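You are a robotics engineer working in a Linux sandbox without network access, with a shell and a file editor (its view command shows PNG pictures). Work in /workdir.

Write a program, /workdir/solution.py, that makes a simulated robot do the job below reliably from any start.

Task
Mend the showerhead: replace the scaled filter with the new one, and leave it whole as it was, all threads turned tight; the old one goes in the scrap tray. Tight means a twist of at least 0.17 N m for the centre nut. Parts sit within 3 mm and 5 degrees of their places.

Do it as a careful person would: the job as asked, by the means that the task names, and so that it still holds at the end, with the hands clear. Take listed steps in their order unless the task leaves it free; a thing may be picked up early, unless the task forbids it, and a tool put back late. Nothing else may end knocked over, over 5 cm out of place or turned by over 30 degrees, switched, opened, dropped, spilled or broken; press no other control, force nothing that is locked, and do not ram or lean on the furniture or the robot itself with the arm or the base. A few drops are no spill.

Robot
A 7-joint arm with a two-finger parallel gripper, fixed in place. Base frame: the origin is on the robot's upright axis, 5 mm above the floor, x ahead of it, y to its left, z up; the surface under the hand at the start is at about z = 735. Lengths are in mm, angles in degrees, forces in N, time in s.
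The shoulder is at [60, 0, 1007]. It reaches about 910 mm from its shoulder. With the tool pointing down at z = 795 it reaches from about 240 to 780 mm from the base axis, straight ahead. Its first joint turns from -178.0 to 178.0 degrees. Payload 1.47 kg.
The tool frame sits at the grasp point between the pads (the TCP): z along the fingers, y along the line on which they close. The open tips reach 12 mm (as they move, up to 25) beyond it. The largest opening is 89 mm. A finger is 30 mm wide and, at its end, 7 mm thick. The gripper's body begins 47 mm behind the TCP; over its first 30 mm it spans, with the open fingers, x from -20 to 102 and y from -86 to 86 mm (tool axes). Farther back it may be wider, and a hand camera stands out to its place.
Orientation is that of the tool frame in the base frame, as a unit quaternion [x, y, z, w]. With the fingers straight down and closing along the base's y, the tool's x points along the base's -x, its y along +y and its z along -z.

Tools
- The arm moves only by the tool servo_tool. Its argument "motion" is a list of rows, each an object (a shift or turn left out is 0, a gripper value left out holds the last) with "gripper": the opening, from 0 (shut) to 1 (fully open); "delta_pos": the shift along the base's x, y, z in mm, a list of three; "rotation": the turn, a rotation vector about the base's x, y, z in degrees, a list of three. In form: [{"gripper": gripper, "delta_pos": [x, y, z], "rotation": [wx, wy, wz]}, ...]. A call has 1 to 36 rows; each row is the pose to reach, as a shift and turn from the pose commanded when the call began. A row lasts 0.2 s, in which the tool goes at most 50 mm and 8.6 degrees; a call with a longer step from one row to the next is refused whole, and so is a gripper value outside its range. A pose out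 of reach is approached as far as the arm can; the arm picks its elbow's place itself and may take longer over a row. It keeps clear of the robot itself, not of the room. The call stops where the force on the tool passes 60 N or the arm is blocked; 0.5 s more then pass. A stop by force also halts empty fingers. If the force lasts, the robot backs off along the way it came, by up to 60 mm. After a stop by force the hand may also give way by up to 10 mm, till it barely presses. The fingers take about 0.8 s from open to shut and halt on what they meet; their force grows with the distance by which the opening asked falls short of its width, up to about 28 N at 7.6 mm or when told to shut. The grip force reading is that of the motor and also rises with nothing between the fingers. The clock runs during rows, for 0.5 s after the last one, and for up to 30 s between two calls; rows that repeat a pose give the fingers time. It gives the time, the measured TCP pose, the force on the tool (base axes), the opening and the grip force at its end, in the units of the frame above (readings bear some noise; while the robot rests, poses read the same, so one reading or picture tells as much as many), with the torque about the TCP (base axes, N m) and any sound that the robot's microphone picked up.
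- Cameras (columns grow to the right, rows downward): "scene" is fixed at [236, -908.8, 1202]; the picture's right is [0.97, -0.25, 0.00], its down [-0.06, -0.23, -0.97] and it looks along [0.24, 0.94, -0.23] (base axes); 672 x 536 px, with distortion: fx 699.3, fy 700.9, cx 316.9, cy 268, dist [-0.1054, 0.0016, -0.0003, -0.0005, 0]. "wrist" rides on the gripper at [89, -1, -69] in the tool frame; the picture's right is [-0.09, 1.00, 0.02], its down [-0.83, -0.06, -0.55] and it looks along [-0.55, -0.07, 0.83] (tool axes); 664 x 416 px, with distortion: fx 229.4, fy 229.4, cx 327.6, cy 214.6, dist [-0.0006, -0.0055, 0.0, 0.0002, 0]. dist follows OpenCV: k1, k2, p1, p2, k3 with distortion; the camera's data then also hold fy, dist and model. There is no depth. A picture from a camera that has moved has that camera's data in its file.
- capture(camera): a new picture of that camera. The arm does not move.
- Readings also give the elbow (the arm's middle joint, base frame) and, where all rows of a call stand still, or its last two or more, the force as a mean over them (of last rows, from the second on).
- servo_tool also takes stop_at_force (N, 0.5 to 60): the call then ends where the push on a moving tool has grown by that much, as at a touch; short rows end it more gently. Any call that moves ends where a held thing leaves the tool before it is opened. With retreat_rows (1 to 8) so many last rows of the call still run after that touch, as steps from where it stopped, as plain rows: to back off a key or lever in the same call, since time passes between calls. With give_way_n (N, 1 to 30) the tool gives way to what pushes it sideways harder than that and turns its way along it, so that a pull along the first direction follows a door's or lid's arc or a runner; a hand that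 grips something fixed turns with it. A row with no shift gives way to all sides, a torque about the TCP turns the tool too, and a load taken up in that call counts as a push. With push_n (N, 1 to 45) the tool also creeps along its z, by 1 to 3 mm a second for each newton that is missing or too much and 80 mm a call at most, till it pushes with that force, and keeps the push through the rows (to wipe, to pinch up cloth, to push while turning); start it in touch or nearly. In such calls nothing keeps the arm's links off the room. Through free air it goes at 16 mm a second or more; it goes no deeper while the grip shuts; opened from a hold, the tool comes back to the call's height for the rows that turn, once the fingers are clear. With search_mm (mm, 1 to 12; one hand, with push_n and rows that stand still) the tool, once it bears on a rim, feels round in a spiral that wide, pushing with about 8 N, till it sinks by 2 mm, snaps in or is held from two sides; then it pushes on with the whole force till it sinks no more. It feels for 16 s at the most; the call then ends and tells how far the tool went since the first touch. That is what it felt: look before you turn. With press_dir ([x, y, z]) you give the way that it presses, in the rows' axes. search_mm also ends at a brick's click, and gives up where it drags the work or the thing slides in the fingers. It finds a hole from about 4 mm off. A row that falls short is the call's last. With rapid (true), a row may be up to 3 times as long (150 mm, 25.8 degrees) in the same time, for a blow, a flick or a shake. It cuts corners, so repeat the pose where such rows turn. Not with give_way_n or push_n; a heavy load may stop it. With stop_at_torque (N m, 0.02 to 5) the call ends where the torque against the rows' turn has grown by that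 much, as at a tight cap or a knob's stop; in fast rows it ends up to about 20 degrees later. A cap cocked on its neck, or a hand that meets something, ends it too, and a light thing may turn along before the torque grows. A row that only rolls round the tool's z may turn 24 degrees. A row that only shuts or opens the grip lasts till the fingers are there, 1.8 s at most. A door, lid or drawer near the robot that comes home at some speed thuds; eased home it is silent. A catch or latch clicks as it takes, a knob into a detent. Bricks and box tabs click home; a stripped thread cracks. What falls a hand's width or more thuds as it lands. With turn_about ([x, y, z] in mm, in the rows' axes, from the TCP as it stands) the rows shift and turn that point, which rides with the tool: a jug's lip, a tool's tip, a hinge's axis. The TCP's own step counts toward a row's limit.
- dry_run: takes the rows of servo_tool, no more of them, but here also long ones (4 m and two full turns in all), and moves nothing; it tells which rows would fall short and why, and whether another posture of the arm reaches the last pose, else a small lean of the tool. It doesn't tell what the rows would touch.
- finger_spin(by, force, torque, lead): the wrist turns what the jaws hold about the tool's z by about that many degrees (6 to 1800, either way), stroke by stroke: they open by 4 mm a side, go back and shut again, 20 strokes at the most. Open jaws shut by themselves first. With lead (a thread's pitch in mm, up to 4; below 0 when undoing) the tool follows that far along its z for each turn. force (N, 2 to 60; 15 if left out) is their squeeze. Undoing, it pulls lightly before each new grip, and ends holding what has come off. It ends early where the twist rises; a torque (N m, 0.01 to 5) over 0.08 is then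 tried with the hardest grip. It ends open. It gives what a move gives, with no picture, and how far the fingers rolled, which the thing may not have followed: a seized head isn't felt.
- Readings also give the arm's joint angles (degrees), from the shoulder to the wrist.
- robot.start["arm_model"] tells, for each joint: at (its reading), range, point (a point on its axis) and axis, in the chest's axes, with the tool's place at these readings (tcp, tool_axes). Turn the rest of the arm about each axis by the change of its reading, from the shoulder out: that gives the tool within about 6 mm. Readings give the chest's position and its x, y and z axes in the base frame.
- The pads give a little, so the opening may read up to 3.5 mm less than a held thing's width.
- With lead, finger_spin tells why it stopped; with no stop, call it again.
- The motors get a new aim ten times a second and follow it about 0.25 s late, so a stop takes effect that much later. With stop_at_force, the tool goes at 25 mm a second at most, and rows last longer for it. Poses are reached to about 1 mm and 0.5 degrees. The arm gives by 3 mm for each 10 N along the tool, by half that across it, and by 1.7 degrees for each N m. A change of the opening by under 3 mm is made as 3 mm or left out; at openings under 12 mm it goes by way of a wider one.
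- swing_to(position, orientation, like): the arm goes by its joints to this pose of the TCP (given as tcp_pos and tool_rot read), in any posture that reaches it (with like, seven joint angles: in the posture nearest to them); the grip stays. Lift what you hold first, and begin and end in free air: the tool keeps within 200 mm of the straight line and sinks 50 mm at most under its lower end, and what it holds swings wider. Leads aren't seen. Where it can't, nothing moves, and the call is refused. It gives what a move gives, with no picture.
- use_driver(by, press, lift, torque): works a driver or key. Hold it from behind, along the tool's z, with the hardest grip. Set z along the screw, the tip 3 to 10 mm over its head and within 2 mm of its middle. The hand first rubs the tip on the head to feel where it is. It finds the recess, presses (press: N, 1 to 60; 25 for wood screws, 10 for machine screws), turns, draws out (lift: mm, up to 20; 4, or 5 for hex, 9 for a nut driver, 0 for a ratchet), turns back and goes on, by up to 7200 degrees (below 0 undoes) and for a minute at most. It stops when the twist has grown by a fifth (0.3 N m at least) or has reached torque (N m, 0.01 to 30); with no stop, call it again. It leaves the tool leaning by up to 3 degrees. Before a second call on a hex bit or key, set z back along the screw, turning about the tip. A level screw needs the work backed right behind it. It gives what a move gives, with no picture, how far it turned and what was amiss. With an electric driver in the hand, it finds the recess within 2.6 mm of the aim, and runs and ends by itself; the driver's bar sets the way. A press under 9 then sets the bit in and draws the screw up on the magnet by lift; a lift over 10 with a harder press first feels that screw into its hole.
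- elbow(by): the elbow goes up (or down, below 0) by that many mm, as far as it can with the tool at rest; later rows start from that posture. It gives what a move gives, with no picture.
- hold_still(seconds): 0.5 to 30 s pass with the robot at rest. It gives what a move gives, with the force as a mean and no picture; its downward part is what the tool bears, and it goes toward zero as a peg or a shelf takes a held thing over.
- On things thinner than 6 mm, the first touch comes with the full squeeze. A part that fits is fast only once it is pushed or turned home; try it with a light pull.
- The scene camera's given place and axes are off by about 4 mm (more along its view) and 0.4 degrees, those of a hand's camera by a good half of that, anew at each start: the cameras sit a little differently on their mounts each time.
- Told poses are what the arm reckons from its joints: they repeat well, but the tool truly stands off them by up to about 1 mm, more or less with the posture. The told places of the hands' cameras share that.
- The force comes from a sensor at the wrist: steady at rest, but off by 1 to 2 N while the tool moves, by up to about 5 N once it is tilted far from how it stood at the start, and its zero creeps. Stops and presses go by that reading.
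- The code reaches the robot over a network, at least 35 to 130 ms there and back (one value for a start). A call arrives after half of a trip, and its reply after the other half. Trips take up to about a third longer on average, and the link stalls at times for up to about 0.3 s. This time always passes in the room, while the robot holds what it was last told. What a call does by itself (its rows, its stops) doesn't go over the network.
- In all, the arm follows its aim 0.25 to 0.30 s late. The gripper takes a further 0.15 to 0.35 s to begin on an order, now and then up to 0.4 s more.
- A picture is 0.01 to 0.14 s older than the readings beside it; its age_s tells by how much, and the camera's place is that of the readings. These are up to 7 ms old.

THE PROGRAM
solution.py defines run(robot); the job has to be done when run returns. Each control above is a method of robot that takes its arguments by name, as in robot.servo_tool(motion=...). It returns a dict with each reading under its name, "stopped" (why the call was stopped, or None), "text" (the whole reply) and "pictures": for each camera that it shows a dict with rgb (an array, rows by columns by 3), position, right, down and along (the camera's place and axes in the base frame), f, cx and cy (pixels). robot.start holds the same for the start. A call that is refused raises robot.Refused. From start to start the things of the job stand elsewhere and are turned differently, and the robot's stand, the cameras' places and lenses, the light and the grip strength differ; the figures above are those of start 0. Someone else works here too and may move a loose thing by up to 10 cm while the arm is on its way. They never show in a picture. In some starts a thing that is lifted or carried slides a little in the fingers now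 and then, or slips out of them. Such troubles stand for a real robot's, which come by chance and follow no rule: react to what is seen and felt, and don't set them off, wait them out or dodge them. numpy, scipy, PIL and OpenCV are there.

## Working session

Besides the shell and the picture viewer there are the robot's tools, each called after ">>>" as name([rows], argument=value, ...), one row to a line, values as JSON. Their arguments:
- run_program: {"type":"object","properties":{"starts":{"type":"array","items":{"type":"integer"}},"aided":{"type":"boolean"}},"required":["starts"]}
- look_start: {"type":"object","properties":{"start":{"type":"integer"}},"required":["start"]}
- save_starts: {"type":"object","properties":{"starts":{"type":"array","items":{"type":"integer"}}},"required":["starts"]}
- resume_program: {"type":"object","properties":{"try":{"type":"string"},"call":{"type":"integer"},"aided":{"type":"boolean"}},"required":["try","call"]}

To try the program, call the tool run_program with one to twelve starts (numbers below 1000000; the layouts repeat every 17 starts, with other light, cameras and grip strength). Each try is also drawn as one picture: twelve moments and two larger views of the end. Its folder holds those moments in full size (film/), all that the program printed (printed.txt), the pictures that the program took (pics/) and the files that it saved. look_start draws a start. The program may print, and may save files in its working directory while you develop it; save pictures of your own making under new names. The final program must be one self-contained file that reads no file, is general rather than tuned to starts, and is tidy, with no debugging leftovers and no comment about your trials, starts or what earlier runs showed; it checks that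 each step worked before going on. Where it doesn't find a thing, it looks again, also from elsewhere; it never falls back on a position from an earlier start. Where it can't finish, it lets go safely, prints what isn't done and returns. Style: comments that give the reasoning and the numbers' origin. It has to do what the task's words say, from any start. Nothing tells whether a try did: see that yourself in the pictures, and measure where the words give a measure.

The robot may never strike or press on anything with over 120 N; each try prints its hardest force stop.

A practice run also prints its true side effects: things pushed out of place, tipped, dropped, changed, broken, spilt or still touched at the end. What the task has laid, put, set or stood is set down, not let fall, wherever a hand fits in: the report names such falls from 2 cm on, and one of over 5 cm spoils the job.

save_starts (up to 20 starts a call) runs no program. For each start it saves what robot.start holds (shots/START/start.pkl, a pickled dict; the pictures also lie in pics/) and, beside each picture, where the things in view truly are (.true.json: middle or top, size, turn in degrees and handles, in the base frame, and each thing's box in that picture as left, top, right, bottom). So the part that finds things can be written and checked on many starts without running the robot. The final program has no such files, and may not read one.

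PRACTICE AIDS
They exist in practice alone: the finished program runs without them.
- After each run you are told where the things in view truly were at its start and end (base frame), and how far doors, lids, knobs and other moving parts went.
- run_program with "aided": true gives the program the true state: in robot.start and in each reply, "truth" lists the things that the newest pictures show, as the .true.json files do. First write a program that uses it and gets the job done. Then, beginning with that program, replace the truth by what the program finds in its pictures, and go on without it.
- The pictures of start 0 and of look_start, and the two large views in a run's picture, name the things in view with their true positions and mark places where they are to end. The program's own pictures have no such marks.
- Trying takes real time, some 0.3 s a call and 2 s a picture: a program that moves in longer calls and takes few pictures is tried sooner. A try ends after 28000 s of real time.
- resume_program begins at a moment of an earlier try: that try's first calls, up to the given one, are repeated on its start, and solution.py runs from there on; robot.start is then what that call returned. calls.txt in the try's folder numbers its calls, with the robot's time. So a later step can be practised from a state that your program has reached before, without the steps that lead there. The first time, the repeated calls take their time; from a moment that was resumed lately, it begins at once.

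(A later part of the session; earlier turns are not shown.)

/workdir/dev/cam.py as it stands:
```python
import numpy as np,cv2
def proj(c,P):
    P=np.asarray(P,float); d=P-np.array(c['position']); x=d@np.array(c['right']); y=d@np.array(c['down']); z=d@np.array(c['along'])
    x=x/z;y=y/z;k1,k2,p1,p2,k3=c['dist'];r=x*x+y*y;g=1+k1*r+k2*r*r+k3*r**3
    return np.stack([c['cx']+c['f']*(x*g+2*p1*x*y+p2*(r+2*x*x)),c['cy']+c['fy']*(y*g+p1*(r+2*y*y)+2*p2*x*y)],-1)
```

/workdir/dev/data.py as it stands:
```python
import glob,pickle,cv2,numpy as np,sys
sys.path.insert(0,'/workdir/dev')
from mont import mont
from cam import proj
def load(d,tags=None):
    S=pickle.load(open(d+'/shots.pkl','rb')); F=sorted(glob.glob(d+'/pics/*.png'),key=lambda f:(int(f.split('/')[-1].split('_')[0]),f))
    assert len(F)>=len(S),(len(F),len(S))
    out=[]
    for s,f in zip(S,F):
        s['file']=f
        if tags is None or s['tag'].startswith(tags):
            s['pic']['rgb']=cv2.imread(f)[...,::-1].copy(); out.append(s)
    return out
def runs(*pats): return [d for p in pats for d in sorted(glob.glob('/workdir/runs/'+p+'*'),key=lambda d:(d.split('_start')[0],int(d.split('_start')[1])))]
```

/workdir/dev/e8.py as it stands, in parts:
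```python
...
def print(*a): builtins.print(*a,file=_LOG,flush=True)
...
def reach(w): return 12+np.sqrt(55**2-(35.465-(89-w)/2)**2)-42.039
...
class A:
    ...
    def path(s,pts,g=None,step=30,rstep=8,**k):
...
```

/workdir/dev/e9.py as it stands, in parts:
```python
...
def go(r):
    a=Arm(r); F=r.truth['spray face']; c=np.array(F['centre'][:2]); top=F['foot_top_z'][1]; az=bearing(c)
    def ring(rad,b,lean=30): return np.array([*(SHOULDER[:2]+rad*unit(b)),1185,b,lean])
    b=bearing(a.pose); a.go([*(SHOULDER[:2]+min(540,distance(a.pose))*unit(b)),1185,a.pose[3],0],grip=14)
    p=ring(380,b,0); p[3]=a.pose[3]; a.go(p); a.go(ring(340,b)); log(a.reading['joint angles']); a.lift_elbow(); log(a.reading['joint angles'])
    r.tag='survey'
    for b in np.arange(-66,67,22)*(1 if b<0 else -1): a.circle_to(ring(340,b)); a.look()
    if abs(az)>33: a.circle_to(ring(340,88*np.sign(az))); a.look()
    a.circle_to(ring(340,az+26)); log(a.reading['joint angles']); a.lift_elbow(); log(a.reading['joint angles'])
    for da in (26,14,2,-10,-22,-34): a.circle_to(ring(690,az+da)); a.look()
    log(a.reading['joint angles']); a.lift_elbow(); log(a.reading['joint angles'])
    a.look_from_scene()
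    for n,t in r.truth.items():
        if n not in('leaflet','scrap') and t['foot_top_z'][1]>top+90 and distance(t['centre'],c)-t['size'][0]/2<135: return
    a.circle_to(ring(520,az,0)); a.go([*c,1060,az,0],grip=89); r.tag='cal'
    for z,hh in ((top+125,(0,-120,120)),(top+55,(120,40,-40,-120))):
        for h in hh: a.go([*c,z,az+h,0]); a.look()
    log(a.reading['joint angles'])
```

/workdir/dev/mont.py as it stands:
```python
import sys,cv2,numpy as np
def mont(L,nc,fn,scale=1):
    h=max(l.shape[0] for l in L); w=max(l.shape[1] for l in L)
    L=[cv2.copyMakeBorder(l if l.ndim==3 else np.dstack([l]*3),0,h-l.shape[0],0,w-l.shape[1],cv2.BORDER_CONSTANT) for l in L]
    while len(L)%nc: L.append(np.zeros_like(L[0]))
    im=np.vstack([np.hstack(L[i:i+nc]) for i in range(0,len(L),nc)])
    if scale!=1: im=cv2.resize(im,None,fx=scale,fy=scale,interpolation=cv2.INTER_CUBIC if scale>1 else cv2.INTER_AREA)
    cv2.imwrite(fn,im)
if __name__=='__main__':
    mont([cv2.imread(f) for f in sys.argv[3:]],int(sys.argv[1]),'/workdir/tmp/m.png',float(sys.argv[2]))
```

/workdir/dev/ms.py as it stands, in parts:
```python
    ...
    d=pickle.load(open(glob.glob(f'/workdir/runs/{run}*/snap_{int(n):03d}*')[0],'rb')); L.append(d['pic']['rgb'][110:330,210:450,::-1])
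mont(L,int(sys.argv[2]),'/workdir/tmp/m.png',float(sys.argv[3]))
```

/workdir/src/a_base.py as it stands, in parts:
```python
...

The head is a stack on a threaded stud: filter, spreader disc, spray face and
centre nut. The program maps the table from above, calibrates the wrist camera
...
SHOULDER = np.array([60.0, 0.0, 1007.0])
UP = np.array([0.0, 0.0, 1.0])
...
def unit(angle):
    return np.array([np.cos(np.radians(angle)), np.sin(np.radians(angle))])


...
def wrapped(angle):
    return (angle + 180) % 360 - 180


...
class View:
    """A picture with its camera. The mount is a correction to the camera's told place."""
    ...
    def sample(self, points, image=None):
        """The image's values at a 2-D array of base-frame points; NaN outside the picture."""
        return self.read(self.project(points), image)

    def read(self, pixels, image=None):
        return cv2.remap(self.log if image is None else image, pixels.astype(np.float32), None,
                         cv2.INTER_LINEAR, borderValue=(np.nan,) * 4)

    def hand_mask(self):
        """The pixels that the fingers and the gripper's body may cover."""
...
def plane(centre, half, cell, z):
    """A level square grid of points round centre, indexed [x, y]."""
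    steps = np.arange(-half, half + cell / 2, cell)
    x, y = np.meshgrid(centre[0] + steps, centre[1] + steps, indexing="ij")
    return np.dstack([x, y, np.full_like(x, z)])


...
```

```bash
cd /workdir; for d in runs/012*; do echo $d $(cut -c1-200 $d/log.txt | sed -E 's/^\[([-0-9]+)\.., ([-0-9]+)\.., ([-0-9]+)\..*/(\1 \2 \3)/' | tr '\n' ' '); done
```

```text
runs/012_start0 (6 -48 -8) (6 -48 -8) (46 -48 6) (46 -48 6) (1 23 -5) (1 23 -5) (47 31 -19)
runs/012_start11 (-13 -47 -1) (-13 -47 -1) (40 -47 3) (40 -47 3) (-5 23 -11) (-5 23 -11) (39 34 -24)
runs/012_start12 (-87 -47 4) (-87 -47 4) (-116 -73 27) EXTRA elbow 40.6 [360.4, -158.8, 1185.2] 13.9 ['out of reach, approached as far as the arm can: row 1'] (-83 -57 25) EXTRA servo_tool 46.4 [621.2, -399.5, 1185.4] 13.9 ['out of reach, approached as far as the arm can: row 4 (row 4: joint 1 at its end (1 is at the shoulder); short by 6.0 mm and 1.0 degrees)'] EXTRA servo_tool 48.4 [616.3, -405.2, 1185.2] 13.9 ['out of reach, approached as far as the arm can: row 1 (row 1: joint 1 at its end (1 is at the shoulder); short by 18.0 mm and 2.0 degrees)'] EXTRA servo_tool 50.4 [611.7, -410.0, 1186.6] 13.9 ['out of reach, approached as far as the arm can: row 1 (row 1: joint 1 at its end (1 is at the shoulder); short by 20.0 mm and 2.0 degrees)'] EXTRA servo_tool 52.3 [605.9, -414.7, 1186.0] 13.9 ['out of reach, approached as far as the arm can: row 1 (row 1: joint 1 at its end (1 is at the shoulder); short by 23.0 mm and 2.0 degrees)'] EXTRA servo_tool 54.3 [602.8, -418.6, 1185.9] 13.9 ['out of reach, approached as far as the arm can: row 1 (row 1: joint 1 at its end (1 is at the shoulder); short by 20.0 mm and 2.0 degrees)'] (-175 -46 92) EXTRA elbow 56.4 [602.8, -418.5, 1186.0] 13.9 ['out of reach, approached as far as the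 arm can: row 1'] (-175 -46 92) EXTRA servo_tool 57.6 [576.9, -420.6, 1186.6] 13.9 ['out of reach, approached as far as the arm can: row 2 (row 2: joint 1 at its end (1 is at the shoulder); short by 24.0 mm and 3.0 degrees)'] EXTRA servo_tool 59.5 [460.1, -439.1, 1107.9] 88.7 ['out of reach, approached as far as the arm can: row 6 (row 6: joint 1 at its end (1 is at the shoulder); short by 30.0 mm and 4.0 degrees)'] EXTRA servo_tool 61.4 [394.2, -450.8, 953.3] 88.7 ['out of reach, approached as far as the arm can: row 6 (row 6: joint 1 at its end (1 is at the shoulder); short by 10.0 mm and 1.0 degrees)'] EXTRA servo_tool 64.8 [393.9, -449.9, 950.6] 88.7 ['out of reach, approached as far as the arm can: row 8 (row 8: joint 1 at its end (1 is at the shoulder); short by 2.0 mm and 4.0 degrees)'] EXTRA servo_tool 68.4 [394.1, -450.2, 949.0] 88.7 ['out of reach, approached as far as the arm can: row 9 (row 9: joint 1 at its end (1 is at the shoulder); short by 2.0 mm and 4.0 degrees)'] (-175 -71 87)
runs/012_start13 (-9 -48 -7) (-9 -48 -7) (42 -47 4) (42 -47 4) (-3 23 -9) (-3 23 -9) (42 17 -18)
runs/012_start14 (26 -49 14) EXTRA elbow 8.2 [261.7, 274.2, 1185.0] 13.7 ['out of reach, approached as far as the arm can: row 1'] (36 -48 9) (43 -47 5) (43 -47 5) (-2 24 -8) (-2 24 -8) (41 33 -19)
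runs/012_start15 (17 -49 -10) (17 -49 -10) (47 -47 3) (47 -47 3) (3 24 -14) EXTRA elbow 55.9 [744.3, -79.9, 1184.9] 13.6 ['out of reach, approached as far as the arm can: row 1'] (3 24 -14)
runs/012_start16 (34 -49 13) EXTRA elbow 7.0 [225.1, 297.2, 1184.8] 13.1 ['out of reach, approached as far as the arm can: row 1'] (45 -48 8) (54 -48 8) (54 -48 8) (10 23 0) (10 23 0) (52 36 -10)
runs/012_start26 (19 -47 0) (19 -47 0) (56 -48 9) (56 -48 9) (13 23 2) (13 23 2) (55 35 -9)
runs/012_start33 (21 -49 -13) EXTRA elbow 9.8 [399.5, -19.7, 1184.4] 14.0 ['out of reach, approached as far as the arm can: row 1'] (11 -48 -7) (53 -48 9) (53 -48 9) (10 23 1) (10 23 1)
runs/012_start5 (29 -48 -7) (29 -48 -7) (56 -47 4) (56 -47 4) (12 23 -11) (12 23 -11) (54 34 -20)
runs/012_start6 (-18 -56 -23) EXTRA elbow 7.7 [179.2, -318.4, 1185.2] 14.0 ['out of reach, approached as far as the arm can: row 1'] (-18 -56 -23) (20 -51 -17) EXTRA elbow 41.0 [391.5, -74.1, 1185.4] 14.0 ['out of reach, approached as far as the arm can: row 1'] (14 -49 -14) (-43 30 -49) EXTRA elbow 63.0 [265.9, -658.0, 1185.7] 14.0 ['out of reach, approached as far as the arm can: row 1'] (-48 27 -39) (1 35 -49)
runs/012_start9 (16 -48 9) (16 -48 9) (55 -48 10) (55 -48 10) (12 24 3) (12 24 3) (55 35 -8)
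```

```bash
cd /workdir
cat > src/b_room.py <<'E'
# ---------------------------------------------------------------- the room

# The rig at its middling size, from the stud: along the handle, across it, and above the table.
BOARD_ALONG, BOARD_ACROSS, BOARD_TOP = (-58.0, 192.0), 47.5, 12.0
CLAMP_ALONG, CLAMP_ACROSS, CLAMP_TOP = (90.0, 126.0), 31.0, 45.0
HANDLE_END, FILTER_SEAT, FACE_TOP, STUD_TOP = 175.0, 37.0, 77.5, 86.0
TRAY_SIZE, TRAY_RIM, TRAY_FLOOR = (126.0, 96.0), 25.0, 4.0
TABLE_GUESS = 742.0         # the table's height to within 15 mm
TALLEST = 380.0             # a waste bin stands 360 high


def ramp(value, low, high):
    return np.clip((value - low) / (high - low), 0, 1)


def table_colour(view):
    """The table's log colour in this view: it fills most of what lies within the arm's reach."""
    grid = plane(SHOULDER, 800, 10, TABLE_GUESS)
    span = np.linalg.norm(grid[..., :2] - SHOULDER[:2], axis=-1)
    colours = view.sample(grid, np.where(view.hand_mask()[..., None], np.nan, view.log))
    return np.nanmedian(colours[(span > 400) & (span < 750) & (grid[..., 0] > 330)], axis=0)


def tints(view, grey):
    """Per pixel, how much it looks like wood, the clamp's blue and the tray's red; NaN on the hand."""
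    log = cv2.GaussianBlur(view.log, (0, 0), 0.8) - grey
    red, blue = log[..., 0] - log[..., 1], log[..., 2] - log[..., 1]
    wood = ramp(red - blue, 0.2, 0.4) * ramp(-red, -0.75, -0.55) * ramp(red, 0.03, 0.12)
    layers = np.dstack([wood, ramp(blue - red, 0.25, 0.5), ramp(red, 0.55, 0.8) * ramp(red + blue, 0.0, 0.2)])
    layers[view.hand_mask()] = np.nan
    return layers.astype(np.float32)


def agreed(views, images, grid):
    """The mean over the views at each grid point. Only what lies at the grid's height adds up."""
    samples = np.array([view.sample(grid, image) for view, image in zip(views, images)])
    return np.nansum(samples, axis=0) / np.maximum(np.isfinite(samples).sum(axis=0), 2).astype(np.float32)


def in_box(points, origin, angle, along, across):
    """Which points lie in a level rectangle, given from origin along and across the angle."""
    offset = points[..., :2] - origin[:2]
    u, v = offset @ unit(angle), offset @ unit(angle + 90)
    return (u >= along[0]) & (u <= along[1]) & (np.abs(v) <= across)


def share(layer, shape):
    """For each place, the layer's mean under the shape."""
    return cv2.filter2D(layer, -1, shape.astype(np.float32) / shape.sum(), borderType=cv2.BORDER_CONSTANT)


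def find_rig(views, grey):
    """The stud's rough place and the handle's direction: a wooden board with a blue clamp. Else None."""
    cell, middle = 5.0, (300.0, 0.0)
    layers = [tints(view, grey) for view in views]
    grid = plane(middle, 800, cell, TABLE_GUESS + BOARD_TOP)
    wood = agreed(views, layers, grid)[..., 0]
    blue = agreed(views, layers, plane(middle, 800, cell, TABLE_GUESS + CLAMP_TOP))[..., 1]
    local, zero, best = plane((0, 0), 230, cell, 0), np.zeros(2), (0.0,)
    for angle in range(0, 360, 3):
        board = in_box(local, zero, angle, BOARD_ALONG, BOARD_ACROSS)
        around = in_box(local, zero, angle, np.add(BOARD_ALONG, (-20, 20)), BOARD_ACROSS + 20) & ~board
        clamp = in_box(local, zero, angle, CLAMP_ALONG, CLAMP_ACROSS)
        bare = board & ~clamp & ~in_box(local, zero, angle, (-30, HANDLE_END), 22)
        score = (share(wood, bare) - share(wood, around)) * share(blue, clamp)
        peak = np.unravel_index(score.argmax(), score.shape)
        if score[peak] > best[0]:
            best = (score[peak], grid[peak][:2], angle)
    DEBUG.append(best[0])
    return best[1:] if best[0] > 0.15 else None


def clutter(view, grey):
    """1 where a pixel shows anything but bare table, 0 where it is bare, NaN on the hand.

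    The table is even and shades softly, so things tell themselves by their colour or by sharp
    edges. A clear glass shows only by its edges, hence the low bar, set by the picture's grain.
    """
    hand = view.hand_mask()
    light = view.log.mean(axis=2)
    fine = cv2.GaussianBlur(light, (0, 0), 0.8) - cv2.GaussianBlur(light, (0, 0), 1.8)
    energy = np.sqrt(cv2.GaussianBlur(fine * fine, (0, 0), 1.2))
    level = table_colour(view).mean()
    smooth = cv2.GaussianBlur(view.log, (0, 0), 1.2)
    tint = smooth - grey
    tint = np.hypot(tint[..., 0] - tint[..., 1], tint[..., 2] - tint[..., 1])
    like_table = (tint < 0.07) & (np.abs(smooth.mean(axis=2) - level) < 0.25) & ~hand
    grain = np.median(energy[like_table]) if like_table.any() else 0.0
    edges = energy > max(2.6 * grain, 0.007)
    labels, _ = ndimage.label(edges | (tint > 0.12))
    busy = (labels > 0) & (np.bincount(labels.ravel())[labels] >= 25)      # smaller specks are grain
    busy = cv2.morphologyEx(busy.astype(np.uint8), cv2.MORPH_CLOSE, np.ones((3, 3), np.uint8))
    return np.where(hand, np.nan, busy).astype(np.float32)


def carve(views, masks, grid, table):
    """The height of what stands on each grid cell.

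    A point is empty if bare table is seen through it. A fifth of the views must say so,
    since a single one may miss a pale flank.
    """
    heights = np.zeros(grid.shape[:2])
    for height in np.arange(0, TALLEST, 8.0):
        seen = np.array([view.sample(grid + (table + height - grid[0, 0, 2]) * UP, mask)
                         for view, mask in zip(views, masks)])
        empty = (seen < 0.2).sum(axis=0) > 0.2 * np.isfinite(seen).sum(axis=0)
        heights[~empty] = height + 8
    return heights


E
cat > dev/t1.py <<'E'
import sys,time; sys.path.insert(0,'/workdir/dev')
from data import *
DEBUG=[]
for f in ('a_base','b_room'): exec(open(f'/workdir/src/{f}.py').read())
L=[];M=[]
for d in runs(*sys.argv[1:]):
    S=[s for s in load(d,('survey',)) if s['cam']=='wrist']
    if not S: continue
    t=S[-1]['truth']; F=t['spray face']; T=t['filter']['foot_top_z'][0]
    V=[View(s['pic'],s['state']) for s in S]; t0=time.time()
    g=np.array([table_colour(v) for v in V]); grey=np.median(g-g.mean(1,keepdims=True),0)
    r=find_rig(V[:7],grey); t1=time.time()
    masks=[clutter(v,grey) for v in V]; grid=plane(F['centre'],450,6,T); H=carve(V,masks,grid,T)
    print(d[-11:],np.round(r[0]-F['centre'][:2]),wrapped(r[1]-F['yaw']),np.round(DEBUG[-1],2),'t',round(t1-t0,1),round(time.time()-t1,1))
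    im=cv2.applyColorMap(np.uint8(np.sqrt(H/384)*255),cv2.COLORMAP_TURBO); im=cv2.resize(im,None,fx=2.5,fy=2.5,interpolation=cv2.INTER_NEAREST)
    for n,o in t.items():
        if 'centre' in o:
            p=(np.array(o['centre'][:2])-grid[0,0,:2])/6*2.5; cv2.polylines(im,[np.int32(cv2.boxPoints(((p[1],p[0]),(o['size'][1]/2.4,o['size'][0]/2.4),-o['yaw'])))],True,(255,255,255),1); cv2.putText(im,n[:3]+str(int(o['size'][2])),(int(p[1])-15,int(p[0])),0,.35,(255,255,255))
    L.append(im)
    k=9; im=S[k]['pic']['rgb'][...,::-1].copy(); im[masks[k]==1,1]=200; im[np.isnan(masks[k]),0]=150; M.append(im)
mont(L,5,'/workdir/tmp/m.png'); mont(M[:9],3,'/workdir/tmp/m2.png',.8)
E
python3 dev/t1.py 012 011 010
```

```text
/012_start0 [-3. -7.] -1.0 0.35 t 1.7 0.9
/012_start5 [-1. -8.] 0.0 0.47 t 1.6 1.0
/012_start6 [-3. 13.] 1.0 0.48 t 1.5 0.9
/012_start9 [ -2. -11.] 2.0 0.41 t 1.6 0.9
012_start11 [-7. -2.] -1.0 0.45 t 1.5 0.9
012_start12 [-4.  2.] 0.0 0.37 t 1.5 0.9
012_start13 [-5. -1.] 0.0 0.46 t 1.5 0.9
012_start14 [-2. -5.] 0.0 0.37 t 1.6 0.9
012_start15 [2. 1.] 1.0 0.43 t 1.5 0.9
012_start16 [3. 3.] -2.0 0.46 t 1.6 1.0
012_start26 [ -1. -11.] 2.0 0.41 t 1.6 0.9
012_start33 [-7.  3.] 1.0 0.19 t 1.6 1.0
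/011_start2 [ 1. -2.] -1.0 0.5 t 1.5 0.7
/011_start3 [-4.  2.] 1.0 0.4 t 1.5 0.8
/011_start4 [-1. -2.] 0.0 0.4 t 1.5 0.8
/011_start6 [-3.  8.] 1.0 0.5 t 1.5 0.8
/011_start7 [-6.  2.] -2.0 0.4 t 1.6 0.8
/011_start8 [-3.  5.] 0.0 0.38 t 1.5 0.7
/010_start1 [ 1. -3.] 2.0 0.45 t 1.5 0.7
```

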